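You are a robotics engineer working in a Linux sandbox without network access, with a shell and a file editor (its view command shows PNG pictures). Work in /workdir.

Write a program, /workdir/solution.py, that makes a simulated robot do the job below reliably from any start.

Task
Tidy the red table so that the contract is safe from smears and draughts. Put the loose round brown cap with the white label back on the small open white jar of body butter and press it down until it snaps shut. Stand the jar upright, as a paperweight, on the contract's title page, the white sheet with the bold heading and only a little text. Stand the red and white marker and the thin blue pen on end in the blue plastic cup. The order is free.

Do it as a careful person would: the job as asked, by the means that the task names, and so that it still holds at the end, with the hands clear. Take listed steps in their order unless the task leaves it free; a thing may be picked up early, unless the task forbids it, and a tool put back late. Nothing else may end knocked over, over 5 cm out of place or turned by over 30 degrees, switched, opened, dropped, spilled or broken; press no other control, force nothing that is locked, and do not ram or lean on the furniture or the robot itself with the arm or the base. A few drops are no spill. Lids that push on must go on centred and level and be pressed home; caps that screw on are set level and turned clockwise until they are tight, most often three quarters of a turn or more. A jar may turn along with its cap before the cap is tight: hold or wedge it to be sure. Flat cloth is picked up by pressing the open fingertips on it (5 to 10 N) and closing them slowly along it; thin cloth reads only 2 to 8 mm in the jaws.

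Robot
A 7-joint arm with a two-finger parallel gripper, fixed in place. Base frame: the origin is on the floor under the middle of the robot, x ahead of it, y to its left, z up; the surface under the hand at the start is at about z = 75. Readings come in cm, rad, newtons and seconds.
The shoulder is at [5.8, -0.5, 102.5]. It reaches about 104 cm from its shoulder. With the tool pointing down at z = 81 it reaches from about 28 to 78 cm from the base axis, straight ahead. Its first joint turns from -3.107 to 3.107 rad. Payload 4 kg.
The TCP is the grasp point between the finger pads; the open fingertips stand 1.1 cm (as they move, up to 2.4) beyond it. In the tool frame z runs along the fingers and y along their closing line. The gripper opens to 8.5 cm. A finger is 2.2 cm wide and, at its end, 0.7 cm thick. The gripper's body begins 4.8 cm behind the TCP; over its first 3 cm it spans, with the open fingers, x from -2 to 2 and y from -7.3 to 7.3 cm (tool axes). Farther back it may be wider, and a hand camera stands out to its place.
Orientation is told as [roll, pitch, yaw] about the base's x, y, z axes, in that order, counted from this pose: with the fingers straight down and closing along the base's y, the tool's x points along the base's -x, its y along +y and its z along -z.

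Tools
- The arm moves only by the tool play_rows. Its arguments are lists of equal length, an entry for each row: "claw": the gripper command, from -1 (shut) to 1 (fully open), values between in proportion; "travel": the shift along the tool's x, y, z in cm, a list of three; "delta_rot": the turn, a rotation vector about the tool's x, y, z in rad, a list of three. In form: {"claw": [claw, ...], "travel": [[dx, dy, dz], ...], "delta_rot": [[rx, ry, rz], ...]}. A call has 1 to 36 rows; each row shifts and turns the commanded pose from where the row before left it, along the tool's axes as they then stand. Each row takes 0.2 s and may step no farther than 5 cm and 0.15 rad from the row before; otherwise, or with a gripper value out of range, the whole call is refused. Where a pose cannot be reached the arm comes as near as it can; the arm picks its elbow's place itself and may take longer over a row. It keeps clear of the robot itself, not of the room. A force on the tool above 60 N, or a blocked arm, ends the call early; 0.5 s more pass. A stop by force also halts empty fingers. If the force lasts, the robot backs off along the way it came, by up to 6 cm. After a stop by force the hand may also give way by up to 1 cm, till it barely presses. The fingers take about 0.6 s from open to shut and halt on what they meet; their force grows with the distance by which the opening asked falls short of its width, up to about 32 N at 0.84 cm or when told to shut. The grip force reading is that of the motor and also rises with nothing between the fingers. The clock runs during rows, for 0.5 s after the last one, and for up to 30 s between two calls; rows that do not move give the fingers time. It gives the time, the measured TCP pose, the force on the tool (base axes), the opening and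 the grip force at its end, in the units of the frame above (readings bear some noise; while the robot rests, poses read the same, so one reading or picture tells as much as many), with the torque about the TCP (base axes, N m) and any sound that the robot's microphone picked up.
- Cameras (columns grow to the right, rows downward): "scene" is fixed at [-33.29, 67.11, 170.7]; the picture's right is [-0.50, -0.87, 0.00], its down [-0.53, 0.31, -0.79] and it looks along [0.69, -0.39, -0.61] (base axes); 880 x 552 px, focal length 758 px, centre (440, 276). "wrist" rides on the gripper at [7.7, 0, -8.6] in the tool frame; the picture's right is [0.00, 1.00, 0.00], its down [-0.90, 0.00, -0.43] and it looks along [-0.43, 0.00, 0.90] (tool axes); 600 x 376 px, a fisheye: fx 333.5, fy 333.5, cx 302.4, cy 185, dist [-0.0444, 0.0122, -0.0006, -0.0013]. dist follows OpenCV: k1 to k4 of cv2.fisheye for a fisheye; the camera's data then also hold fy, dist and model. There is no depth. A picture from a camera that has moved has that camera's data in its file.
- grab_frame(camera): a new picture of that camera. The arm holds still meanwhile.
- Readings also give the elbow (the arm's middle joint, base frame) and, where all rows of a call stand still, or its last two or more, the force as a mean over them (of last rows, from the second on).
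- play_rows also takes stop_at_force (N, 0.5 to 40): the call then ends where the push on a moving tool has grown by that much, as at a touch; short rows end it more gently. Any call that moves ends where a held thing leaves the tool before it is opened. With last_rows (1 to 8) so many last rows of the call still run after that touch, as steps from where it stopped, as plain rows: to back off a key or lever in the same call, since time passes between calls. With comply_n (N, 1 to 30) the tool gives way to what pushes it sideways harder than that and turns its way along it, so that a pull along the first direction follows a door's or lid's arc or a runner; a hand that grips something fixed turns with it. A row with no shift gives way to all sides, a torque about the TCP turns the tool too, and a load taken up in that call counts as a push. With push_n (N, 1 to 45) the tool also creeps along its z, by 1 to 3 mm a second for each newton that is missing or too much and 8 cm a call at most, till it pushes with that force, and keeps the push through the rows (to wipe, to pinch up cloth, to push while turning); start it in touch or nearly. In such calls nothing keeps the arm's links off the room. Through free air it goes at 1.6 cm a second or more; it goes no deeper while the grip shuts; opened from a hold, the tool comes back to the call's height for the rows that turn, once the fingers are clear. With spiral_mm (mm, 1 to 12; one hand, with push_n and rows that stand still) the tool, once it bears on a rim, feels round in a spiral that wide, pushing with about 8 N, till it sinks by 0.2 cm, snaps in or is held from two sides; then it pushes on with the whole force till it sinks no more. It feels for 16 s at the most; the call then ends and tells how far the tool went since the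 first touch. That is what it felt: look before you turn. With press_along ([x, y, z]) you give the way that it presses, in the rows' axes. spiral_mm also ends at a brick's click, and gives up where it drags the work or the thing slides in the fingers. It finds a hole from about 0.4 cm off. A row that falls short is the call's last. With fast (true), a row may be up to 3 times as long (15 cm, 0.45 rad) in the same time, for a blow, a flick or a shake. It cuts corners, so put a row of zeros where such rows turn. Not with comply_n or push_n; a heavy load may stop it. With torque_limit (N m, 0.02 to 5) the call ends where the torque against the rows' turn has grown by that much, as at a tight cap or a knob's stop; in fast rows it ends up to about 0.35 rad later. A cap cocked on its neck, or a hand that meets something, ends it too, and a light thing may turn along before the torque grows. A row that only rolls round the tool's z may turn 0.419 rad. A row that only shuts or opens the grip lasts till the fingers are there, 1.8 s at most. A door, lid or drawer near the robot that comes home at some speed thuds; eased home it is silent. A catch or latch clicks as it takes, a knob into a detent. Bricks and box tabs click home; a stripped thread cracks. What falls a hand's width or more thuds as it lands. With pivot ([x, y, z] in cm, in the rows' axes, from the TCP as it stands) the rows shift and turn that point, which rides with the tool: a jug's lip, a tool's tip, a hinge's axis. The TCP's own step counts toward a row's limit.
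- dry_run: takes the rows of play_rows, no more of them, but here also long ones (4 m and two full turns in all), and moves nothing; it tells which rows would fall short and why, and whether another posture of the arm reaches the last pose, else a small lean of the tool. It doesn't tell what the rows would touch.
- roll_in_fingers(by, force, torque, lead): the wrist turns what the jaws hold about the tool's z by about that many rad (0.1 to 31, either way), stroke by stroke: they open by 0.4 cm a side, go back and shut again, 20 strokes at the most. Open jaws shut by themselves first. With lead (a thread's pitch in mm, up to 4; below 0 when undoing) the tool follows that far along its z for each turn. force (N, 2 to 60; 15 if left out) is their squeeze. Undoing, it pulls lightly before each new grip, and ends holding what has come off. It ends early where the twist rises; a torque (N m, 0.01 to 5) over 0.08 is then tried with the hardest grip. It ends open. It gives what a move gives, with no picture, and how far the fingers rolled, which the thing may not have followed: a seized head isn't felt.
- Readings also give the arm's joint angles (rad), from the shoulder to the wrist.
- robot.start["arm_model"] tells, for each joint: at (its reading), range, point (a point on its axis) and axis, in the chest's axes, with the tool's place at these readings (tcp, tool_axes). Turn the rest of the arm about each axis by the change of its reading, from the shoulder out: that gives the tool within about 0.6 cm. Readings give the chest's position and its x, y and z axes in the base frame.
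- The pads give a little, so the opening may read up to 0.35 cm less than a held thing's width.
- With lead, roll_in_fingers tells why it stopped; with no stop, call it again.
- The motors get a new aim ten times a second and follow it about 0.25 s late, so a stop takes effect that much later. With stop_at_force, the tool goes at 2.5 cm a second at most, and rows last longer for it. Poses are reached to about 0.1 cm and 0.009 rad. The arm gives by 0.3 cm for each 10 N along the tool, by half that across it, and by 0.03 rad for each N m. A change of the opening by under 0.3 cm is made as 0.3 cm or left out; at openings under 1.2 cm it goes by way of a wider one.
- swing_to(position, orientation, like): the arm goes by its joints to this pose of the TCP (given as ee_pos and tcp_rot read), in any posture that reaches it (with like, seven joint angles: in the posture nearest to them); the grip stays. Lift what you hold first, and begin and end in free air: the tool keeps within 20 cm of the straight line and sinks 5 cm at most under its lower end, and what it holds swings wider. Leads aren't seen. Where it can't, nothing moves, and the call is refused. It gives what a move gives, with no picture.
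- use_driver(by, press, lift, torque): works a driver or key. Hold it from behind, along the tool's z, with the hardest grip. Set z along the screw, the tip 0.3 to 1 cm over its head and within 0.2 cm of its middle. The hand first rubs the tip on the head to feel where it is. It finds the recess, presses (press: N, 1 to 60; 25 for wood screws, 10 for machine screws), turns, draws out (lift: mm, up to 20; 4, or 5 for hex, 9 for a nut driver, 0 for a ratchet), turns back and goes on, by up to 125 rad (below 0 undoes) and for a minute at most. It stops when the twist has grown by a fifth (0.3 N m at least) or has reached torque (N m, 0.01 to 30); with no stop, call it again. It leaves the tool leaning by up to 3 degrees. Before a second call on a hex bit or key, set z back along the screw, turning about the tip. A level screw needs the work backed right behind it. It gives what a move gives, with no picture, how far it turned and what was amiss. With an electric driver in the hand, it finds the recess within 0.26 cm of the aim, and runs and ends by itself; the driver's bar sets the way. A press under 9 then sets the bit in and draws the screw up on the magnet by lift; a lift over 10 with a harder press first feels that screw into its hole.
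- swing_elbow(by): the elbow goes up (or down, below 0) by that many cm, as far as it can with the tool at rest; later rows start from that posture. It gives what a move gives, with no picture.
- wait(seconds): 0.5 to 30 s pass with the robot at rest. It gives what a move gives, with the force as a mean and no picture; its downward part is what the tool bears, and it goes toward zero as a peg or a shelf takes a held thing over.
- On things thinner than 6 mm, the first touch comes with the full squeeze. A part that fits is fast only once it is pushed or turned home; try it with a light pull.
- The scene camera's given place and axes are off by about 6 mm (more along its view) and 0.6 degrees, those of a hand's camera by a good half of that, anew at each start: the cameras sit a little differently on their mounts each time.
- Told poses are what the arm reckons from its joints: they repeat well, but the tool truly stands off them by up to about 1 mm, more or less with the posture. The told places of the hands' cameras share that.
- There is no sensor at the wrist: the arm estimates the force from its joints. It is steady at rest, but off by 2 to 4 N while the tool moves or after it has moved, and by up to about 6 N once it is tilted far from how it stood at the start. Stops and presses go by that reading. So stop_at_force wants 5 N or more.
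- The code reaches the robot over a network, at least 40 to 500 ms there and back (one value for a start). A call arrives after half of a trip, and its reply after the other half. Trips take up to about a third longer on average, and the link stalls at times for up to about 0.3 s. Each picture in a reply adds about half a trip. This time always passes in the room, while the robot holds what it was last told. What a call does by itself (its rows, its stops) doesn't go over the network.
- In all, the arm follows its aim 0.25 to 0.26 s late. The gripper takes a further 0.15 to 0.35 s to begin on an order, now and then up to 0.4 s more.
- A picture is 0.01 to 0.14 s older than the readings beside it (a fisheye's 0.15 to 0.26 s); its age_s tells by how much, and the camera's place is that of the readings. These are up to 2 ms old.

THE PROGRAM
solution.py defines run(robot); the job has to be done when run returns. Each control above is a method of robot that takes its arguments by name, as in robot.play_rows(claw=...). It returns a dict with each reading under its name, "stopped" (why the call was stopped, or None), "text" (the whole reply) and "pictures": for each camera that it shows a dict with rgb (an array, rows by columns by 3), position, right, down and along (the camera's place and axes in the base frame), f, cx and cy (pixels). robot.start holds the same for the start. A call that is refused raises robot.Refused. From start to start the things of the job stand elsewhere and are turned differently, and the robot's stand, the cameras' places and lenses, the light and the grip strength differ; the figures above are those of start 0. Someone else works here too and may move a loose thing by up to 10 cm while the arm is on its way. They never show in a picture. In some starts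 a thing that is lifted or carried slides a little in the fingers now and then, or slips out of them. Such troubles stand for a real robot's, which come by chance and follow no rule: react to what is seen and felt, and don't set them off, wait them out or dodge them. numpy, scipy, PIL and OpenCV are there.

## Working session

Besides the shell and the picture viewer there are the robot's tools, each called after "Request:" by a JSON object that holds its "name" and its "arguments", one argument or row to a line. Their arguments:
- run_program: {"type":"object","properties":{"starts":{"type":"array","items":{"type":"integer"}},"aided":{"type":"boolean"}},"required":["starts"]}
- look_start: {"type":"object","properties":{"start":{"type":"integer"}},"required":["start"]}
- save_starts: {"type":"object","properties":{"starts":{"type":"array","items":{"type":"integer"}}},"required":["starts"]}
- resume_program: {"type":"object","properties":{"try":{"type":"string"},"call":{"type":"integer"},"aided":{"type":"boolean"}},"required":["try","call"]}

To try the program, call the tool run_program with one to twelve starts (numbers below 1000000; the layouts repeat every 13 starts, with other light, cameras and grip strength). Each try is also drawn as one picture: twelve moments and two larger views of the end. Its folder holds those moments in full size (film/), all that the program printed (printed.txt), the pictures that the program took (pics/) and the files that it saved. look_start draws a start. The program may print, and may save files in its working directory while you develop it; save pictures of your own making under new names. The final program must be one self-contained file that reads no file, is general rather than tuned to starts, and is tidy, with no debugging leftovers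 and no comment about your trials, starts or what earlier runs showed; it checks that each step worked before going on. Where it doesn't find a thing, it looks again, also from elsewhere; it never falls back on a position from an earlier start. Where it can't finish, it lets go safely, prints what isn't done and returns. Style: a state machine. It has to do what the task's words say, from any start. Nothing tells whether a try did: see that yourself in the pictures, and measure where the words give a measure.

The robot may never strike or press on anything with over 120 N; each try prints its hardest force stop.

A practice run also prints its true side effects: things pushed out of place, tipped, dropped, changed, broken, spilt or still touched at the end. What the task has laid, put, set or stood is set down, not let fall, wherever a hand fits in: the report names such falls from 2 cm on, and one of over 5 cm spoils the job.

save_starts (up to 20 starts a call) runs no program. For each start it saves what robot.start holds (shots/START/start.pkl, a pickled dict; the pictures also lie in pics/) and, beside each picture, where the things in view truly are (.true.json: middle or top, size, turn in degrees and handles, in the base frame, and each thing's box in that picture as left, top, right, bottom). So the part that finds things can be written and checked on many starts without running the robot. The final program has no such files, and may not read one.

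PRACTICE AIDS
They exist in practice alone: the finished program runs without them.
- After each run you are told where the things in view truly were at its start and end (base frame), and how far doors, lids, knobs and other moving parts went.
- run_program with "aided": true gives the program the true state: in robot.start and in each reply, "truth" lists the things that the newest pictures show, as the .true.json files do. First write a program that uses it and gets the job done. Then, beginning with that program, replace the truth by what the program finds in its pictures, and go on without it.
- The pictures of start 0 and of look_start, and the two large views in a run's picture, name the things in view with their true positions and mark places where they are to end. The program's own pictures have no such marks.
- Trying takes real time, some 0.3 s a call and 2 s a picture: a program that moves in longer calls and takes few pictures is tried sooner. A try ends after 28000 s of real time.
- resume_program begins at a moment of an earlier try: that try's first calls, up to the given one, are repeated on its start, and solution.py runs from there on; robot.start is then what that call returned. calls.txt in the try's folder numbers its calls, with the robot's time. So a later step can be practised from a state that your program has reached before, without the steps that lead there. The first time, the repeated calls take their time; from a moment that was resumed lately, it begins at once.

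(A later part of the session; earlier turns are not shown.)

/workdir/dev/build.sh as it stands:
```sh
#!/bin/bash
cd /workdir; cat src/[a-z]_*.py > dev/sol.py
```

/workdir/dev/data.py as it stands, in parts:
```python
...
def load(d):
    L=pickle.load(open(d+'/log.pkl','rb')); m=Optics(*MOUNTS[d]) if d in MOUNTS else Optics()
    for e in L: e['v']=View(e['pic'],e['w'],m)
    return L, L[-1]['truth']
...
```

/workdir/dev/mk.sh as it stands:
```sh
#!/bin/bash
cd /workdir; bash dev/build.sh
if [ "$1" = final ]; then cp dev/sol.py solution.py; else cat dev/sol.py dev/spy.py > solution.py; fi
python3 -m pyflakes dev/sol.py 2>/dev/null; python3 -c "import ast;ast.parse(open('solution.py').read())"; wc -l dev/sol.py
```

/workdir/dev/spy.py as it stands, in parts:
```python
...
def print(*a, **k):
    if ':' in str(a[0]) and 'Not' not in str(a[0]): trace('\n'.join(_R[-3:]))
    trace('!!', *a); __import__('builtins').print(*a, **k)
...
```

Request:
{"name": "run_program", "arguments": {
  "starts": [150,151,152,153,154,155,156,157,158,159,160,161]
}}

```text
start 150: the program ran to its end; ended at 564 s after 342 calls; force stops 0; side effects: none; picture: runs/028_start150/film.png
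truly, at the start (base frame, cm): body butter jar middle [49.9, 6.2, 77.5], turned -132.0 degrees; title contract sheet middle [55.2, 48.5, 75.1], its own corners [[52.9, 30.5, 75.1], [71.4, 40.3, 75.1], [57.5, 66.5, 75.1], [39.0, 56.7, 75.0]], 100% lying open; marker pen middle [62.9, -6.8, 75.9], turned 54.0 degrees; cup blue top [76.3, 19.2, 75.9], turned -49.0 degrees; pen middle [34.9, -28.7, 75.4], turned 18.0 degrees; mirror middle [40.8, 31.8, 76.1], turned 22.0 degrees; middle contract sheet middle [55.6, 48.7, 75.1], its own corners [[52.0, 30.9, 75.1], [71.2, 39.4, 75.1], [59.2, 66.5, 75.0], [40.0, 58.0, 75.0]], 100% lying open; last contract sheet middle [56.2, 49.0, 75.0], its own corners [[55.5, 30.8, 75.0], [73.1, 42.3, 75.0], [56.9, 67.2, 75.0], [39.3, 55.7, 75.0]], 100% lying open
truly, at the end (base frame, cm): body butter jar middle [55.4, 48.2, 77.5], turned -147.0 degrees; title contract sheet middle [55.2, 48.5, 75.1], its own corners [[52.9, 30.5, 75.1], [71.4, 40.3, 75.1], [57.5, 66.5, 75.1], [39.0, 56.7, 75.0]], 100% lying open; marker pen middle [77.4, 18.7, 82.7], turned -35.0 degrees; cup blue top [76.3, 19.1, 75.9], turned -49.0 degrees; pen middle [77.1, 22.0, 83.6], turned -109.0 degrees; plastic cup middle [76.3, 19.1, 78.8], turned -49.0 degrees; tissue strip middle [82.0, 26.5, 75.0], its own corners [[67.2, 21.1, 75.0], [97.2, 22.1, 75.0], [96.8, 31.9, 75.0], [66.8, 30.9, 75.0]], 100% lying open; wrapped toilet roll middle [90.0, 14.0, 79.9], turned -40.0 degrees; wrapped toilet roll middle [78.0, 0.0, 79.9], turned -15.0 degrees; jar cap middle [55.4, 48.2, 79.9], turned 11.0 degrees; wrapped toilet roll middle [90.0, 2.0, 79.9], turned -65.0 degrees; last contract sheet middle [56.2, 49.0, 75.0], its own corners [[55.5, 30.8,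 75.1], [73.1, 42.3, 75.0], [56.9, 67.2, 75.0], [39.3, 55.7, 75.0]], 100% lying open; middle contract sheet middle [55.6, 48.7, 75.1], its own corners [[52.0, 30.9, 75.1], [71.2, 39.4, 75.1], [59.2, 66.5, 75.0], [40.0, 58.0, 75.0]], 100% lying open; mirror middle [40.8, 31.8, 76.1], turned 22.0 degrees
truly, parts that move: roll wrapper turntable turns from 0 (shut) to 360 (open) degrees: 0 at the start, 0 to 0 on the way, 0 at the end
TAKE_PEN: the thing slipped out of the fingers

start 151: the program ran to its end; ended at 513 s after 301 calls; force stops 0; side effects: none; picture: runs/028_start151/film.png
truly, at the start (base frame, cm): body butter jar middle [56.7, 17.9, 77.5], turned -70.0 degrees; title contract sheet middle [60.2, 53.5, 75.1], its own corners [[57.9, 35.5, 75.1], [76.4, 45.3, 75.1], [62.5, 71.5, 75.1], [44.0, 61.7, 75.0]], 100% lying open; marker pen middle [62.4, 4.9, 75.9], turned -18.0 degrees; cup blue top [69.8, 30.9, 75.9], turned 99.0 degrees; pen middle [47.8, -38.3, 75.4], turned -41.0 degrees; mirror middle [45.8, 36.8, 76.1], turned 22.0 degrees; plastic cup middle [69.8, 30.9, 78.8], turned 99.0 degrees; middle contract sheet middle [60.6, 53.7, 75.1], its own corners [[57.0, 35.9, 75.1], [76.2, 44.4, 75.1], [64.2, 71.5, 75.0], [45.0, 63.0, 75.0]], 100% lying open; last contract sheet middle [61.2, 54.0, 75.0], its own corners [[60.5, 35.8, 75.0], [78.1, 47.3, 75.0], [61.9, 72.2, 75.0], [44.3, 60.7, 75.0]], 100% lying open; jar cap middle [47.0, -1.0, 75.5], turned 0.0 degrees
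truly, at the end (base frame, cm): body butter jar middle [60.9, 53.7, 77.5], turned -40.0 degrees; title contract sheet middle [60.2, 53.5, 75.1], its own corners [[57.9, 35.5, 75.1], [76.4, 45.3, 75.1], [62.5, 71.5, 75.1], [44.0, 61.7, 75.0]], 100% lying open; marker pen middle [72.3, 30.7, 82.7], turned 173.0 degrees; cup blue top [69.8, 31.0, 75.9], turned 97.0 degrees; pen middle [69.5, 34.0, 83.6], turned -83.0 degrees; plastic cup middle [69.8, 31.0, 78.8], turned 97.0 degrees; jar cap middle [60.9, 53.7, 79.9], turned 46.0 degrees; mirror middle [45.8, 36.8, 76.1], turned 22.0 degrees; middle contract sheet middle [60.6, 53.7, 75.1], its own corners [[57.0, 35.9, 75.1], [76.2, 44.4, 75.1], [64.2, 71.5, 75.0], [45.0, 63.0, 75.0]], 100% lying open; last contract sheet middle [61.2, 54.0, 75.0], its own corners [[60.5, 35.8, 75.0], [78.1, 47.3, 75.0], [61.9, 72.2, 75.0], [44.3, 60.7, 75.0]], 100% lying open; tissue strip middle [87.0, 31.5, 75.0], its own corners [[72.2, 26.1, 75.0], [102.2, 27.1, 75.0], [101.8, 36.9, 75.0], [71.8, 35.9, 75.0]], 100% lying open; wrapped toilet roll middle [95.0, 19.0, 79.9], turned -40.0 degrees; wrapped toilet roll middle [83.0, 5.0, 79.9], turned -15.0 degrees
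truly, parts that move: roll wrapper turntable turns from 0 (shut) to 360 (open) degrees: 0 at the start, 0 to 0 on the way, 0 at the end

start 152: the program ran to its end; ended at 798 s after 401 calls; force stops 0; side effects: none; picture: runs/028_start152/film.png
truly, at the start (base frame, cm): body butter jar middle [49.1, 13.5, 77.5], turned -35.0 degrees; title contract sheet middle [60.2, 53.5, 75.1], its own corners [[57.9, 35.5, 75.1], [76.4, 45.3, 75.1], [62.5, 71.5, 75.1], [44.0, 61.7, 75.0]], 100% lying open; marker pen middle [70.5, -1.3, 75.9], turned -110.0 degrees; cup blue top [67.7, 15.5, 75.9], turned -12.0 degrees; pen middle [60.0, -37.8, 75.4], turned -102.0 degrees; jar cap middle [47.0, -1.0, 75.5], turned 0.0 degrees; plastic cup middle [67.7, 15.5, 78.8], turned -12.0 degrees; plain toilet roll middle [70.0, -19.0, 79.9], turned -150.0 degrees; wrapped toilet roll middle [83.0, 5.0, 79.9], turned -15.0 degrees; mirror middle [45.8, 36.8, 76.1], turned 22.0 degrees
truly, at the end (base frame, cm): body butter jar middle [60.8, 53.3, 77.5], turned -50.0 degrees; title contract sheet middle [60.2, 53.5, 75.1], its own corners [[57.9, 35.5, 75.1], [76.4, 45.3, 75.1], [62.5, 71.5, 75.1], [44.0, 61.7, 75.0]], 100% lying open; marker pen middle [69.8, 15.6, 82.7], turned -162.0 degrees; cup blue top [67.5, 15.2, 75.9], turned -7.0 degrees; pen middle [66.6, 12.4, 83.6], turned 74.0 degrees; plastic cup middle [67.5, 15.2, 78.8], turned -7.0 degrees; mirror middle [45.8, 36.8, 76.1], turned 22.0 degrees; wrapped toilet roll middle [83.0, 5.0, 79.9], turned -15.0 degrees; tissue strip middle [87.0, 31.5, 75.0], its own corners [[72.2, 26.1, 75.0], [102.2, 27.1, 75.0], [101.8, 36.9, 75.0], [71.8, 35.9, 75.0]], 100% lying open; jar cap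 middle [60.8, 53.3, 79.9], turned 0.0 degrees; wrapped toilet roll middle [95.0, 19.0, 79.9], turned -40.0 degrees; middle contract sheet middle [60.6, 53.7, 75.1], its own corners [[57.0, 35.9, 75.1], [76.2, 44.4, 75.1], [64.2, 71.5, 75.0], [45.0, 63.0, 75.0]], 100% lying open; last contract sheet middle [61.2, 54.0, 75.0], its own corners [[60.5, 35.8, 75.0], [78.1, 47.3, 75.0], [61.9, 72.2, 75.0], [44.3, 60.7, 75.0]], 100% lying open; wrapped toilet roll middle [95.0, 7.0, 79.9], turned -65.0 degrees
truly, parts that move: roll wrapper turntable turns from 0 (shut) to 360 (open) degrees: 0 at the start, 0 to 0 on the way, 0 at the end; roll wrapper crank turns from 0 (shut) to 360 (open) degrees: 0 at the start, 0 to 0 on the way, 0 at the end

start 153: the program ran to its end; ended at 598 s after 359 calls; force stops 0; side effects: none; picture: runs/028_start153/film.png
truly, at the start (base frame, cm): body butter jar middle [34.8, 22.4, 77.5], turned -60.0 degrees; title contract sheet middle [55.2, 58.5, 75.1], its own corners [[52.9, 40.5, 75.1], [71.4, 50.3, 75.1], [57.5, 76.5, 75.1], [39.0, 66.7, 75.0]], 100% lying open; marker pen middle [61.5, 10.3, 75.9], turned 167.0 degrees; cup blue top [55.8, 19.5, 75.9], turned 155.0 degrees; pen middle [45.8, -31.5, 75.4], turned -113.0 degrees; plastic cup middle [55.8, 19.5, 78.8], turned 155.0 degrees; jar cap middle [42.0, 4.0, 75.5], turned 0.0 degrees; wrapped toilet roll middle [78.0, 10.0, 79.9], turned -15.0 degrees; mirror middle [40.8, 41.8, 76.1], turned 22.0 degrees; plain toilet roll middle [65.0, -14.0, 79.9], turned -150.0 degrees; wrapped toilet roll middle [90.0, 12.0, 79.9], turned -65.0 degrees; wrapped toilet roll middle [90.0, 24.0, 79.9], turned -40.0 degrees; tissue strip middle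 [82.0, 36.5, 75.0], its own corners [[67.2, 31.1, 75.0], [97.2, 32.1, 75.0], [96.8, 41.9, 75.0], [66.8, 40.9, 75.0]], 100% lying open; plain toilet roll middle [77.0, -14.5, 79.9], turned -80.0 degrees
truly, at the end (base frame, cm): body butter jar middle [56.2, 59.1, 77.5], turned 30.0 degrees; title contract sheet middle [55.2, 58.5, 75.1], its own corners [[52.9, 40.5, 75.1], [71.4, 50.3, 75.1], [57.5, 76.5, 75.1], [39.0, 66.7, 75.0]], 100% lying open; marker pen middle [56.3, 17.2, 82.7], turned 83.0 degrees; cup blue top [55.8, 19.5, 75.9], turned 155.0 degrees; pen middle [58.5, 20.9, 83.6], turned -151.0 degrees; plastic cup middle [55.8, 19.5, 78.8], turned 155.0 degrees; mirror middle [40.8, 41.8, 76.1], turned 22.0 degrees; wrapped toilet roll middle [78.0, 10.0, 79.9], turned -15.0 degrees; jar cap middle [56.2, 59.1, 79.9], turned 165.0 degrees; middle contract sheet middle [55.6, 58.7, 75.1], its own corners [[52.0, 40.9, 75.1], [71.2, 49.4, 75.1], [59.2, 76.5, 75.0], [40.0, 68.0, 75.0]], 100% lying open; last contract sheet middle [56.2, 59.0, 75.0], its own corners [[55.5, 40.8, 75.0], [73.1, 52.3, 75.0], [56.9, 77.2, 75.0], [39.3, 65.7, 75.0]], 100% lying open; tissue strip middle [82.0, 36.5, 75.0], its own corners [[67.2, 31.1, 75.0], [97.2, 32.1, 75.0], [96.8, 41.9, 75.0], [66.8, 40.9, 75.0]], 100% lying open
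truly, parts that move: roll wrapper turntable turns from 0 (shut) to 360 (open) degrees: 0 at the start, 0 to 0 on the way, 0 at the end; roll wrapper crank turns from 0 (shut) to 360 (open) degrees: 0 at the start, 0 to 0 on the way, 0 at the end

start 154: the program ran to its end; ended at 626 s after 356 calls; force stops 0; side effects: none; picture: runs/028_start154/film.png
truly, at the start (base frame, cm): body butter jar middle [68.9, 14.6, 77.5], turned -45.0 degrees; title contract sheet middle [65.2, 53.5, 75.1], its own corners [[62.9, 35.5, 75.1], [81.4, 45.3, 75.1], [67.5, 71.5, 75.1], [49.0, 61.7, 75.0]], 100% lying open; marker pen middle [80.3, -8.3, 75.9], turned 7.0 degrees; cup blue top [85.5, 24.3, 75.9], turned -130.0 degrees; pen middle [51.3, -32.7, 75.4], turned -83.0 degrees; jar cap middle [52.0, -1.0, 75.5], turned 0.0 degrees; plain toilet roll middle [75.0, -19.0, 79.9], turned -150.0 degrees; plain toilet roll middle [74.0, -31.0, 79.9], turned 0.0 degrees
truly, at the end (base frame, cm): body butter jar middle [66.2, 53.5, 77.5], turned -15.0 degrees; title contract sheet middle [65.2, 53.5, 75.1], its own corners [[62.9, 35.5, 75.1], [81.4, 45.3, 75.1], [67.5, 71.5, 75.1], [49.0, 61.7, 75.0]], 100% lying open; marker pen middle [84.5, 23.1, 81.8], turned 43.0 degrees; cup blue top [85.8, 24.2, 75.9], turned -135.0 degrees; pen middle [88.4, 22.6, 83.6], turned 150.0 degrees; plastic cup middle [85.8, 24.2, 78.8], turned -135.0 degrees; tissue strip middle [92.0, 31.5, 75.0], its own corners [[77.2, 26.1, 75.0], [107.2, 27.1, 75.0], [106.8, 36.9, 75.0], [76.8, 35.9, 75.0]], 100% lying open; wrapped toilet roll middle [100.0, 19.0, 79.9], turned -40.0 degrees; jar cap middle [66.2, 53.5, 79.9], turned 45.0 degrees; wrapped toilet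 roll middle [88.0, 5.0, 79.9], turned -15.0 degrees; wrapped toilet roll middle [100.0, 7.0, 79.9], turned -65.0 degrees; last contract sheet middle [66.2, 54.0, 75.0], its own corners [[65.5, 35.8, 75.0], [83.1, 47.3, 75.0], [66.9, 72.2, 75.0], [49.3, 60.7, 75.0]], 100% lying open; middle contract sheet middle [65.6, 53.7, 75.1], its own corners [[62.0, 35.9, 75.1], [81.2, 44.4, 75.1], [69.2, 71.5, 75.0], [50.0, 63.0, 75.0]], 100% lying open; mirror middle [50.8, 36.8, 76.1], turned 22.0 degrees
truly, parts that move: roll wrapper turntable turns from 0 (shut) to 360 (open) degrees: 0 at the start, 0 to 0 on the way, 0 at the end
STAND_PEN: the thing slipped out of the fingers

start 155: the program ran to its end; ended at 612 s after 346 calls; force stops 0; side effects: none; picture: runs/028_start155/film.png
truly, at the start (base frame, cm): body butter jar middle [32.0, 3.0, 77.5], turned -6.0 degrees; title contract sheet middle [55.2, 53.5, 75.1], its own corners [[52.9, 35.5, 75.1], [71.4, 45.3, 75.1], [57.5, 71.5, 75.1], [39.0, 61.7, 75.0]], 100% lying open; marker pen middle [60.2, 0.4, 75.9], turned 97.0 degrees; cup blue top [58.2, 26.4, 75.9], turned 129.0 degrees; pen middle [35.7, -19.3, 75.4], turned -90.0 degrees; mirror middle [40.8, 36.8, 76.1], turned 22.0 degrees; plastic cup middle [58.2, 26.4, 78.8], turned 129.0 degrees; middle contract sheet middle [55.6, 53.7, 75.1], its own corners [[52.0, 35.9, 75.1], [71.2, 44.4, 75.1], [59.2, 71.5, 75.0], [40.0, 63.0, 75.0]], 100% lying open; jar cap middle [42.0, -1.0, 75.5], turned 0.0 degrees; last contract sheet middle [56.2, 54.0, 75.0], its own corners [[55.5, 35.8, 75.0], [73.1, 47.3, 75.0], [56.9, 72.2, 75.0], [39.3, 60.7, 75.0]], 100% lying open
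truly, at the end (base frame, cm): body butter jar middle [55.8, 53.4, 77.5], turned 159.0 degrees; title contract sheet middle [55.2, 53.5, 75.1], its own corners [[52.9, 35.5, 75.1], [71.4, 45.3, 75.1], [57.5, 71.5, 75.1], [39.0, 61.7, 75.0]], 100% lying open; marker pen middle [59.2, 27.5, 82.6], turned 86.0 degrees; cup blue top [58.2, 26.4, 75.9], turned 129.0 degrees; pen middle [55.3, 26.9, 83.6], turned -16.0 degrees; plastic cup middle [58.2, 26.4, 78.8], turned 129.0 degrees; mirror middle [40.8, 36.8, 76.1], turned 22.0 degrees; jar cap middle [55.8, 53.4, 79.9], turned -89.0 degrees; middle contract sheet middle [55.6, 53.7, 75.1], its own corners [[52.0, 35.9, 75.1], [71.2, 44.4, 75.1], [59.2, 71.5, 75.0], [40.0, 63.0, 75.0]], 100% lying open; last contract sheet middle [56.2, 54.0, 75.0], its own corners [[55.5, 35.8, 75.0], [73.1, 47.3, 75.0], [56.9, 72.2, 75.0], [39.3, 60.7, 75.0]], 100% lying open; tissue strip middle [82.0, 31.5, 75.0], its own corners [[67.2, 26.1, 75.0], [97.2, 27.1, 75.0], [96.8, 36.9, 75.0], [66.8, 35.9, 75.0]], 100% lying open; wrapped toilet roll middle [78.0, 5.0, 79.9], turned -15.0 degrees
truly, parts that move: roll wrapper turntable turns from 0 (shut) to 360 (open) degrees: 0 at the start, 0 to 0 on the way, 0 at the end

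start 156: the program ran to its end; ended at 492 s after 284 calls; force stops 0; side effects: none; picture: runs/028_start156/film.png
truly, at the start (base frame, cm): body butter jar middle [51.4, 16.7, 77.5], turned 169.0 degrees; title contract sheet middle [60.2, 53.5, 75.1], its own corners [[57.9, 35.5, 75.1], [76.4, 45.3, 75.1], [62.5, 71.5, 75.1], [44.0, 61.7, 75.0]], 100% lying open; marker pen middle [65.0, -2.8, 75.9], turned -74.0 degrees; cup blue top [67.1, 12.2, 75.9], turned -47.0 degrees; pen middle [55.5, -7.9, 75.4], turned 101.0 degrees; jar cap middle [47.0, -1.0, 75.5], turned 0.0 degrees; mirror middle [45.8, 36.8, 76.1], turned 22.0 degrees; plastic cup middle [67.1, 12.2, 78.8], turned -47.0 degrees
truly, at the end (base frame, cm): body butter jar middle [60.8, 53.9, 77.5], turned -176.0 degrees; title contract sheet middle [60.2, 53.5, 75.1], its own corners [[57.9, 35.5, 75.1], [76.4, 45.3, 75.1], [62.5, 71.5, 75.1], [44.0, 61.7, 75.0]], 100% lying open; marker pen middle [69.0, 13.2, 82.6], turned -137.0 degrees; cup blue top [67.0, 11.8, 75.9], turned -45.0 degrees; pen middle [67.8, 8.9, 83.5], turned 114.0 degrees; plastic cup middle [67.0, 11.8, 78.8], turned -45.0 degrees; wrapped toilet roll middle [83.0, 5.0, 79.9], turned -15.0 degrees; mirror middle [45.8, 36.8, 76.1], turned 22.0 degrees; tissue strip middle [87.0, 31.5, 75.0], its own corners [[72.2, 26.1, 75.0], [102.2, 27.1, 75.0], [101.8, 36.9, 75.0], [71.8, 35.9, 75.0]], 100% lying open; wrapped toilet roll middle [95.0, 19.0, 79.9], turned -40.0 degrees; jar cap middle [60.8, 53.9, 79.9], turned 30.0 degrees; wrapped toilet roll middle [95.0, 7.0, 79.9], turned -65.0 degrees; middle contract sheet middle [60.6, 53.7, 75.1], its own corners [[57.0, 35.9, 75.1], [76.2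, 44.4, 75.1], [64.2, 71.5, 75.0], [45.0, 63.0, 75.0]], 100% lying open; last contract sheet middle [61.2, 54.0, 75.0], its own corners [[60.5, 35.8, 75.0], [78.1, 47.3, 75.0], [61.9, 72.2, 75.0], [44.3, 60.7, 75.0]], 100% lying open; plain toilet roll middle [70.0, -19.0, 79.9], turned -150.0 degrees
truly, parts that move: roll wrapper turntable turns from 0 (shut) to 360 (open) degrees: 0 at the start, 0 to 0 on the way, 0 at the end

start 157: the program ran to its end; ended at 682 s after 361 calls; force stops 0; side effects: none; picture: runs/028_start157/film.png
truly, at the start (base frame, cm): body butter jar middle [70.0, 19.7, 77.5], turned -165.0 degrees; title contract sheet middle [65.2, 53.5, 75.1], its own corners [[62.9, 35.5, 75.1], [81.4, 45.3, 75.1], [67.5, 71.5, 75.1], [49.0, 61.7, 75.0]], 100% lying open; marker pen middle [72.4, -2.0, 75.9], turned 81.0 degrees; pen middle [58.8, -12.8, 75.4], turned 14.0 degrees; jar cap middle [52.0, -1.0, 75.5], turned 0.0 degrees; plastic cup middle [61.7, -0.7, 78.8], turned 6.0 degrees; plain toilet roll middle [75.0, -19.0, 79.9], turned -150.0 degrees
truly, at the end (base frame, cm): body butter jar middle [66.3, 53.3, 77.5], turned -121.0 degrees; title contract sheet middle [65.2, 53.5, 75.1], its own corners [[62.9, 35.5, 75.1], [81.4, 45.3, 75.1], [67.5, 71.5, 75.1], [49.0, 61.7, 75.0]], 100% lying open; marker pen middle [63.5, -2.4, 82.7], turned 132.0 degrees; pen middle [62.1, 1.7, 82.1], turned -109.0 degrees; plastic cup middle [61.7, -0.7, 78.8], turned 6.0 degrees; wrapped toilet roll middle [88.0, 5.0, 79.9], turned -15.0 degrees; plain toilet roll middle [75.0, -19.0, 79.9], turned -150.0 degrees; mirror middle [50.8, 36.8, 76.1], turned 22.0 degrees; plain toilet roll middle [87.0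, -19.5, 79.9], turned -80.0 degrees
truly, parts that move: roll wrapper turntable turns from 0 (shut) to 360 (open) degrees: 0 at the start, 0 to 0 on the way, 0 at the end

start 158: the program ran to its end; ended at 847 s after 452 calls; force stops 0; side effects: none; picture: runs/028_start158/film.png
truly, at the start (base frame, cm): body butter jar middle [58.8, 6.7, 77.5], turned -154.0 degrees; title contract sheet middle [65.2, 48.5, 75.1], its own corners [[62.9, 30.5, 75.1], [81.4, 40.3, 75.1], [67.5, 66.5, 75.1], [49.0, 56.7, 75.0]], 100% lying open; marker pen middle [75.6, -6.0, 75.9], turned -99.0 degrees; cup blue top [82.1, 17.4, 75.9], turned -6.0 degrees; pen middle [56.0, -41.5, 75.4], turned 37.0 degrees; jar cap middle [52.0, -6.0, 75.5], turned 0.0 degrees; plain toilet roll middle [75.0, -24.0, 79.9], turned -150.0 degrees
truly, at the end (base frame, cm): body butter jar middle [66.3, 48.6, 77.5], turned -109.0 degrees; title contract sheet middle [65.2, 48.5, 75.1], its own corners [[62.9, 30.5, 75.1], [81.4, 40.3, 75.1], [67.5, 66.5, 75.1], [49.0, 56.7, 75.0]], 100% lying open; marker pen middle [81.2, 15.1, 82.7], turned 78.0 degrees; cup blue top [82.0, 17.3, 75.9], turned -6.0 degrees; pen middle [84.3, 17.9, 82.2], turned -180.0 degrees; plastic cup middle [82.0, 17.3, 78.8], turned -6.0 degrees; tissue strip middle [92.0, 26.5, 75.0], its own corners [[77.2, 21.1, 75.0], [107.2, 22.1, 75.0], [106.8, 31.9, 75.0], [76.8, 30.9, 75.0]], 100% lying open; wrapped toilet roll middle [100.0, 14.0, 79.9], turned -40.0 degrees; jar cap middle [66.3, 48.6, 79.9], turned 46.0 degrees; wrapped toilet roll middle [88.0, 0.0, 79.9], turned -15.0 degrees; mirror middle [50.8, 31.8, 76.1], turned 22.0 degrees; middle contract sheet middle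 [65.6, 48.7, 75.1], its own corners [[62.0, 30.9, 75.1], [81.2, 39.4, 75.1], [69.2, 66.5, 75.0], [50.0, 58.0, 75.0]], 100% lying open; last contract sheet middle [66.2, 49.0, 75.0], its own corners [[65.5, 30.8, 75.0], [83.1, 42.3, 75.0], [66.9, 67.2, 75.0], [49.3, 55.7, 75.0]], 100% lying open; wrapped toilet roll middle [100.0, 2.0, 79.9], turned -65.0 degrees
truly, parts that move: roll wrapper turntable turns from 0 (shut) to 360 (open) degrees: 0 at the start, 0 to 0 on the way, 0 at the end; roll wrapper crank turns from 0 (shut) to 360 (open) degrees: 0 at the start, 0 to 0 on the way, 0 at the end
TAKE_PEN: the thing slipped out of the fingers
TAKE_PEN: the thing slipped out of the fingers

start 159: the program ran to its end; ended at 770 s after 468 calls; force stops 0; side effects: none; picture: runs/028_start159/film.png
truly, at the start (base frame, cm): body butter jar middle [40.0, 11.9, 77.5], turned 136.0 degrees; title contract sheet middle [60.2, 48.5, 75.1], its own corners [[57.9, 30.5, 75.1], [76.4, 40.3, 75.1], [62.5, 66.5, 75.1], [44.0, 56.7, 75.0]], 100% lying open; marker pen middle [61.3, -6.5, 75.9], turned 1.0 degrees; cup blue top [61.9, 3.3, 75.9], turned -150.0 degrees; pen middle [53.5, -40.1, 75.4], turned -9.0 degrees; mirror middle [45.8, 31.8, 76.1], turned 22.0 degrees; plastic cup middle [61.9, 3.3, 78.8], turned -150.0 degrees; jar cap middle [47.0, -6.0, 75.5], turned 0.0 degrees
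truly, at the end (base frame, cm): body butter jar middle [60.8, 48.4, 77.5], turned 75.0 degrees; title contract sheet middle [60.2, 48.5, 75.1], its own corners [[57.9, 30.5, 75.1], [76.4, 40.3, 75.1], [62.5, 66.5, 75.1], [44.0, 56.7, 75.0]], 100% lying open; marker pen middle [61.8, 2.0, 82.6], turned -104.0 degrees; cup blue top [61.9, 3.5, 75.9], turned -150.0 degrees; pen middle [63.4, 5.9, 83.6], turned -117.0 degrees; plastic cup middle [61.9, 3.5, 78.8], turned -150.0 degrees; wrapped toilet roll middle [83.0, 0.0, 79.9], turned -15.0 degrees; mirror middle [45.8, 31.8, 76.1], turned 22.0 degrees; tissue strip middle [87.0, 26.5, 75.0], its own corners [[72.2, 21.1, 75.0], [102.2, 22.1, 75.0], [101.8, 31.9, 75.0], [71.8, 30.9, 75.0]], 100% lying open; wrapped toilet roll middle [95.0, 14.0, 79.9], turned -40.0 degrees; plain toilet roll middle [70.0, -24.0, 79.9], turned -150.0 degrees; jar cap middle [60.8, 48.4, 79.9], turned 29.0 degrees; wrapped toilet roll middle [95.0, 2.0, 79.9], turned -65.0 degrees
truly, parts that move: roll wrapper turntable turns from 0 (shut) to 360 (open) degrees: 0 at the start, 0 to 0 on the way, 0 at the end
STAND_PEN: the arm fell short of a pose
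RECOVER: the arm fell short of a pose
RECOVER: the arm fell short of a pose
LAY_PEN: the arm was stopped or lost its load on the way
STAND_PEN: the thing slipped out of the fingers
STAND_PEN: the thing slipped out of the fingers

start 160: the program ran to its end; ended at 505 s after 291 calls; force stops 0; side effects: none; picture: runs/028_start160/film.png
truly, at the start (base frame, cm): body butter jar middle [66.6, 22.7, 77.5], turned 86.0 degrees; title contract sheet middle [60.2, 58.5, 75.1], its own corners [[57.9, 40.5, 75.1], [76.4, 50.3, 75.1], [62.5, 76.5, 75.1], [44.0, 66.7, 75.0]], 100% lying open; marker pen middle [68.3, 10.0, 75.9], turned -76.0 degrees; cup blue top [57.5, 8.6, 75.9], turned -72.0 degrees; pen middle [41.2, -17.2, 75.4], turned -68.0 degrees; jar cap middle [47.0, 4.0, 75.5], turned 0.0 degrees; plastic cup middle [57.5, 8.6, 78.8], turned -72.0 degrees; plain toilet roll middle [70.0, -14.0, 79.9], turned -150.0 degrees; plain toilet roll middle [69.0, -26.0, 79.9], turned 0.0 degrees
truly, at the end (base frame, cm): body butter jar middle [60.9, 58.5, 77.5], turned 116.0 degrees; title contract sheet middle [60.2, 58.5, 75.1], its own corners [[57.9, 40.5, 75.1], [76.4, 50.3, 75.1], [62.5, 76.5, 75.1], [44.0, 66.7, 75.0]], 100% lying open; marker pen middle [59.8, 9.4, 82.7], turned -160.0 degrees; cup blue top [57.5, 8.6, 75.9], turned -72.0 degrees; pen middle [56.7, 5.8, 83.6], turned 81.0 degrees; plastic cup middle [57.5, 8.6, 78.8], turned -72.0 degrees; mirror middle [45.8, 41.8, 76.1], turned 22.0 degrees; wrapped toilet roll middle [83.0, 10.0, 79.9], turned -15.0 degrees; plain toilet roll middle [70.0, -14.0, 79.9], turned -150.0 degrees
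truly, parts that move: roll wrapper turntable turns from 0 (shut) to 360 (open) degrees: 0 at the start, 0 to 0 on the way, 0 at the end; roll wrapper crank turns from 0 (shut) to 360 (open) degrees: 0 at the start, 0 to 0 on the way, 0 at the end

start 161: the program ran to its end; ended at 508 s after 286 calls; force stops 0; side effects: none; picture: runs/028_start161/film.png
truly, at the start (base frame, cm): body butter jar middle [59.5, -1.0, 77.5], turned 111.0 degrees; title contract sheet middle [55.2, 53.5, 75.1], its own corners [[52.9, 35.5, 75.1], [71.4, 45.3, 75.1], [57.5, 71.5, 75.1], [39.0, 61.7, 75.0]], 100% lying open; marker pen middle [74.7, -7.6, 75.9], turned 4.0 degrees; cup blue top [60.8, 20.0, 75.9], turned 75.0 degrees; pen middle [44.7, -37.0, 75.4], turned -84.0 degrees; plastic cup middle [60.8, 20.0, 78.8], turned 75.0 degrees; jar cap middle [42.0, -1.0, 75.5], turned 0.0 degrees; mirror middle [40.8, 36.8, 76.1], turned 22.0 degrees; wrapped toilet roll middle [78.0, 5.0, 79.9], turned -15.0 degrees
truly, at the end (base frame, cm): body butter jar middle [55.9, 53.6, 77.5], turned 156.0 degrees; title contract sheet middle [55.2, 53.5, 75.1], its own corners [[52.9, 35.5, 75.1], [71.4, 45.3, 75.1], [57.5, 71.5, 75.1], [39.0, 61.7, 75.0]], 100% lying open; marker pen middle [62.9, 21.0, 82.7], turned -148.0 degrees; cup blue top [60.8, 20.0, 75.9], turned 75.0 degrees; pen middle [59.5, 22.0, 82.1], turned -64.0 degrees; plastic cup middle [60.8, 20.0, 78.8], turned 75.0 degrees; mirror middle [40.8, 36.8, 76.1], turned 22.0 degrees; jar cap middle [55.9, 53.6, 79.9], turned 45.0 degrees; middle contract sheet middle [55.6, 53.7, 75.1], its own corners [[52.0, 35.9, 75.1], [71.2, 44.4, 75.1], [59.1, 71.5, 75.0], [40.0, 63.0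, 75.0]], 100% lying open; last contract sheet middle [56.2, 54.0, 75.0], its own corners [[55.5, 35.8, 75.0], [73.1, 47.3, 75.0], [56.9, 72.2, 75.0], [39.3, 60.7, 75.0]], 100% lying open; tissue strip middle [82.0, 31.5, 75.0], its own corners [[67.2, 26.1, 75.0], [97.2, 27.1, 75.0], [96.8, 36.9, 75.0], [66.8, 35.9, 75.0]], 100% lying open; wrapped toilet roll middle [78.0, 5.0, 79.9], turned -15.0 degrees; wrapped toilet roll middle [90.0, 19.0, 79.9], turned -40.0 degrees
truly, parts that move: roll wrapper turntable turns from 0 (shut) to 360 (open) degrees: 0 at the start, 0 to 0 on the way, 0 at the end
```

```bash
cd /workdir; cp solution.py dev/final_v1.py; cat runs/028_start159/printed.txt; awk '{printf "%s:%s:%s ", $1,$2,substr($4,1,2)} NR>=225 && NR%12==0 {print ""}' <(sed -n 160,300p runs/028_start159/calls.txt); echo; bash dev/mk.sh
```

```text
STAND_PEN: the arm fell short of a pose
RECOVER: the arm fell short of a pose
RECOVER: the arm fell short of a pose
LAY_PEN: the arm was stopped or lost its load on the way
STAND_PEN: the thing slipped out of the fingers
STAND_PEN: the thing slipped out of the fingers
160:262.7:sw 161:263.7:wa 162:263.8:gr 163:265.9:pl 164:273.7:sw 165:276.5:pl 166:277.6:wa 167:277.6:gr 168:278.6:pl 169:280.4:pl 170:288.2:sw 171:289.3:wa 172:289.4:gr 173:290.9:sw 174:292.0:wa 175:292.0:gr 176:294.2:pl 177:302.1:sw 178:304.9:pl 179:306.0:wa 180:306.0:gr 181:307.6:pl 182:310.8:pl 183:311.5:pl 184:313.1:pl 185:314.5:pl 186:315.4:pl 187:316.3:pl 188:319.7:pl 189:320.8:pl 190:321.8:pl 191:322.9:pl 192:323.9:pl 193:325.0:pl 194:325.8:pl 195:326.7:pl 196:330.6:sw 197:332.4:sw 198:333.6:pl 199:335.1:pl 200:336.7:pl 201:337.9:pl 202:339.8:pl 203:343.1:sw 204:346.6:sw 205:347.7:wa 206:347.7:gr 207:350.3:sw 208:351.4:wa 209:351.4:gr 210:353.3:sw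 211:354.3:wa 212:354.4:gr 213:356.5:sw 214:357.6:wa 215:357.6:gr 216:359.8:sw 217:360.8:wa 218:360.9:gr 219:363.5:sw 220:364.6:wa 221:364.6:gr 222:368.0:sw 223:369.1:wa 224:369.1:gr 225:371.5:sw 226:372.6:wa 227:372.6:gr 228:374.6:sw 229:375.7:wa 230:375.7:gr 231:377.4:sw 232:378.4:wa 233:378.4:gr 234:380.9:sw 235:381.9:wa 236:382.0:gr 237:391.6:sw 238:392.6:wa 239:392.7:gr 240:394.8:pl 241:400.6:sw 242:403.4:pl 243:404.5:wa 244:404.6:gr 245:406.1:pl 246:409.2:pl 247:410.0:pl 248:411.8:pl 249:413.1:pl 250:414.1:pl 251:415.1:pl 252:420.5:pl 253:421.5:wa 254:421.6:gr 255:423.8:pl 256:424.9:wa 257:424.9:gr 258:428.4:pl 259:435.2:pl 260:436.8:pl 261:438.4:pl 262:440.1:pl 263:441.3:pl 264:443.2:pl 265:447.4:sw 266:452.0:sw 267:453.0:wa 268:453.1:gr 269:455.8:sw 270:456.8:wa 271:456.9:gr 272:458.9:sw 273:460.0:wa 274:460.0:gr 275:462.9:sw 276:464.0:wa 277:464.0:gr 278:466.9:sw 279:467.9:wa 280:468.0:gr 281:469.9:sw 282:470.9:wa 283:471.0:gr 284:473.6:sw 285:474.7:wa 286:474.8:gr 287:477.9:sw 288:478.9:wa 289:479.0:gr 290:481.2:sw 291:482.2:wa 292:482.3:gr 293:483.9:sw 294:484.9:wa 295:485.0:gr 296:487.6:sw 297:488.6:wa 298:488.7:gr 299:499.4:sw 300:500.5:wa 
1479 dev/sol.py
```

View /workdir/runs/028_start159/film.png

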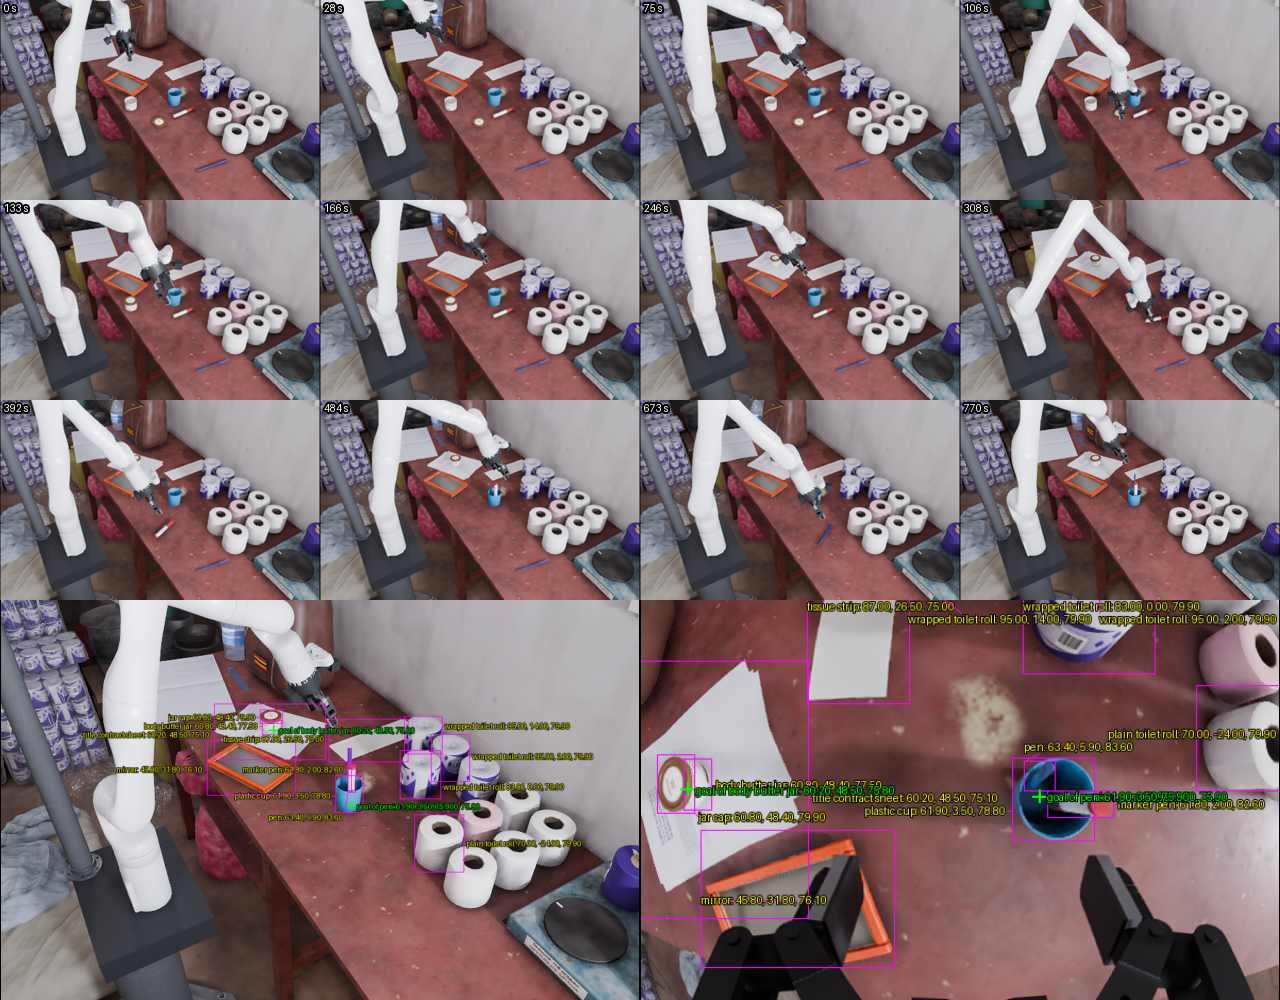

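Request:
{"name": "run_program", "arguments": {
  "starts": [159],
  "aided": true
}}

```text
start 159: the program ran to its end; ended at 585 s after 349 calls; force stops 0; side effects: none; picture: runs/029_start159/film.png
truly, at the start (base frame, cm): body butter jar middle [40.0, 11.9, 77.5], turned 136.0 degrees; title contract sheet middle [60.2, 48.5, 75.1], its own corners [[57.9, 30.5, 75.1], [76.4, 40.3, 75.1], [62.5, 66.5, 75.1], [44.0, 56.7, 75.0]], 100% lying open; marker pen middle [61.3, -6.5, 75.9], turned 1.0 degrees; cup blue top [61.9, 3.3, 75.9], turned -150.0 degrees; pen middle [53.5, -40.1, 75.4], turned -9.0 degrees; mirror middle [45.8, 31.8, 76.1], turned 22.0 degrees; plastic cup middle [61.9, 3.3, 78.8], turned -150.0 degrees; jar cap middle [47.0, -6.0, 75.5], turned 0.0 degrees
truly, at the end (base frame, cm): body butter jar middle [61.0, 48.5, 77.5], turned 75.0 degrees; title contract sheet middle [60.2, 48.5, 75.1], its own corners [[57.9, 30.5, 75.1], [76.4, 40.3, 75.1], [62.5, 66.5, 75.1], [44.0, 56.7, 75.0]], 100% lying open; marker pen middle [64.2, 3.6, 82.7], turned -176.0 degrees; cup blue top [61.9, 3.3, 75.9], turned -150.0 degrees; pen middle [61.1, 0.3, 83.6], turned 77.0 degrees; plastic cup middle [61.9, 3.3, 78.8], turned -150.0 degrees; wrapped toilet roll middle [83.0, 0.0, 79.9], turned -15.0 degrees; mirror middle [45.8, 31.8, 76.1], turned 22.0 degrees; tissue strip middle [87.0, 26.5, 75.0], its own corners [[72.2, 21.1, 75.0], [102.2, 22.1, 75.0], [101.8, 31.9, 75.0], [71.8, 30.9, 75.0]], 100% lying open; wrapped toilet roll middle [95.0, 14.0, 79.9], turned -40.0 degrees; plain toilet roll middle [70.0, -24.0, 79.9], turned -150.0 degrees; jar cap middle [61.0, 48.5, 79.9], turned 27.0 degrees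; wrapped toilet roll middle [95.0, 2.0, 79.9], turned -65.0 degrees
truly, parts that move: roll wrapper turntable turns from 0 (shut) to 360 (open) degrees: 0 at the start, 0 to 0 on the way, 0 at the end
TAKE_PEN: the thing slipped out of the fingers
end 349 585.3 cpu 55
```

```bash
cd /workdir; cat > solution.py <<'E'
def run(robot):
    s = robot.start
    print(s['text'][:900])
    print({k: s.get(k) for k in ('ee_pos', 'tcp_rot', 'joint angles', 'elbow', 'stopped')})
    print(s['arm_model']['range'] if 'arm_model' in s else '')
    r = robot.dry_run(claw=[-1], travel=[[0, 0, -5]], delta_rot=[[0, 0, 0]])
    print(r['text'][:500])
E
python3 - <<'E'
import json
for n in (180,):
    import glob
    for f in sorted(glob.glob('/workdir/runs/028_start159/pics/*_wrist.json'))[44:50]: j=json.load(open(f)); print(f[-16:], j['position'], j['along'], j['right'])
E
```

```text
s/197_wrist.json [47.32, -6.23, 86.79] [0.681, -0.0237, -0.7319] [0.0312, 0.9995, -0.0033]
s/202_wrist.json [61.35, -6.67, 102.97] [-0.009, 0.0018, -1.0] [-0.121, -0.9927, -0.0006]
s/206_wrist.json [64.99, -13.8, 102.99] [-0.0084, 0.0002, -1.0] [-0.2281, -0.9736, 0.0017]
s/211_wrist.json [51.3, -10.1, 86.9] [0.6528, -0.1723, -0.7377] [0.2611, 0.9653, 0.0055]
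s/240_wrist.json [42.28, -28.45, 121.99] [-0.0045, 0.0048, -1.0] [-0.6201, -0.7846, -0.001]
s/243_wrist.json [66.03, -31.94, 122.03] [-0.0033, 0.0015, -1.0] [-0.4722, -0.8815, 0.0002]
```

Request:
{"name": "resume_program", "arguments": {
  "try": "028_start159",
  "call": 188
}}

```text
start 159: the program ran to its end; ended at 320 s after 1 calls; force stops 0; side effects: marker table is still touched; picture: runs/030_start159/film.png
truly, at the start (base frame, cm): body butter jar middle [40.0, 11.9, 77.5], turned 136.0 degrees; title contract sheet middle [60.2, 48.5, 75.1], its own corners [[57.9, 30.5, 75.1], [76.4, 40.3, 75.1], [62.5, 66.5, 75.1], [44.0, 56.7, 75.0]], 100% lying open; marker pen middle [61.3, -6.5, 75.9], turned 1.0 degrees; cup blue top [61.9, 3.3, 75.9], turned -150.0 degrees; pen middle [53.5, -40.1, 75.4], turned -9.0 degrees; mirror middle [45.8, 31.8, 76.1], turned 22.0 degrees; plastic cup middle [61.9, 3.3, 78.8], turned -150.0 degrees; jar cap middle [47.0, -6.0, 75.5], turned 0.0 degrees
truly, at the end (base frame, cm): body butter jar middle [60.8, 48.4, 77.5], turned 75.0 degrees; title contract sheet middle [60.2, 48.5, 75.1], its own corners [[57.9, 30.5, 75.1], [76.4, 40.3, 75.1], [62.5, 66.5, 75.1], [44.0, 56.7, 75.0]], 100% lying open; marker pen middle [58.6, -14.4, 89.0], turned -61.0 degrees; cup blue top [61.9, 3.3, 75.9], turned -150.0 degrees; pen middle [53.5, -40.1, 75.4], turned -9.0 degrees; plastic cup middle [61.9, 3.3, 78.8], turned -150.0 degrees; plain toilet roll middle [70.0, -24.0, 79.9], turned -150.0 degrees; plain toilet roll middle [69.0, -36.0, 79.9], turned 0.0 degrees; plain toilet roll middle [82.0, -24.5, 79.9], turned -80.0 degrees; wrapped toilet roll middle [83.0, 0.0, 79.9], turned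 -15.0 degrees; plain toilet roll middle [81.0, -37.0, 79.9], turned 70.0 degrees; wrapped toilet roll middle [95.0, -10.0, 79.9], turned -90.0 degrees; plain toilet roll middle [95.0, -24.0, 79.9], turned -10.0 degrees; wrapped toilet roll middle [95.0, 2.0, 79.9], turned -65.0 degrees
truly, parts that move: roll wrapper turntable turns from 0 (shut) to 360 (open) degrees: 0 at the start, 0 to 0 on the way, 0 at the end
clock: 319.7
ee_pos: [57.05, -11.27, 91.86]
tcp_rot: [0.005, -0.025, -1.061]
wrist_force: [1.2, 0.6, -1.6]
moment: [-0.22, 0.07, 0.12]
gripper_width: 1.66
grasp_force: 23.6
joint angles: [0.398, 1.415, 2.059, 1.475, -1.454, 2.044, -3.058]
elbow: [45.0, 14.82, 108.41]
out of reach, approached as far as the arm can: row 13 (row 13: joint 6, 7 at its end (1 is at the shoulder); short by 0.4 cm and 0.07 rad)
joints allow a turn about the tool's z of: [0.0, -6.283]
chest position: [-0.01, 0.01, 102.47]
chest axes: [[1.0, 0.0, 0.0], [0.0, 1.0, 0.0], [0.0, 0.0, 1.0]]
{'ee_pos': [57.05, -11.27, 91.86], 'tcp_rot': [0.005, -0.025, -1.061], 'joint angles': [0.398, 1.415, 2.059, 1.475, -1.454, 2.044, -3.058], 'elbow': [45.0, 14.82, 108.41], 'stopped': None}
[[-3.05433, 3.05433], [-2.19911, 2.19911], [-3.05433, 3.05433], [0.03491, 2.53073], [-3.05433, 3.05433], [-2.04204, 2.04204], [-3.05433, 3.05433]]
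would fall short: row 1 (row 1: joint 6, 7 at its end (1 is at the shoulder); short by 2.0 cm and 0.0 rad; another posture of the arm reaches the last pose)
```

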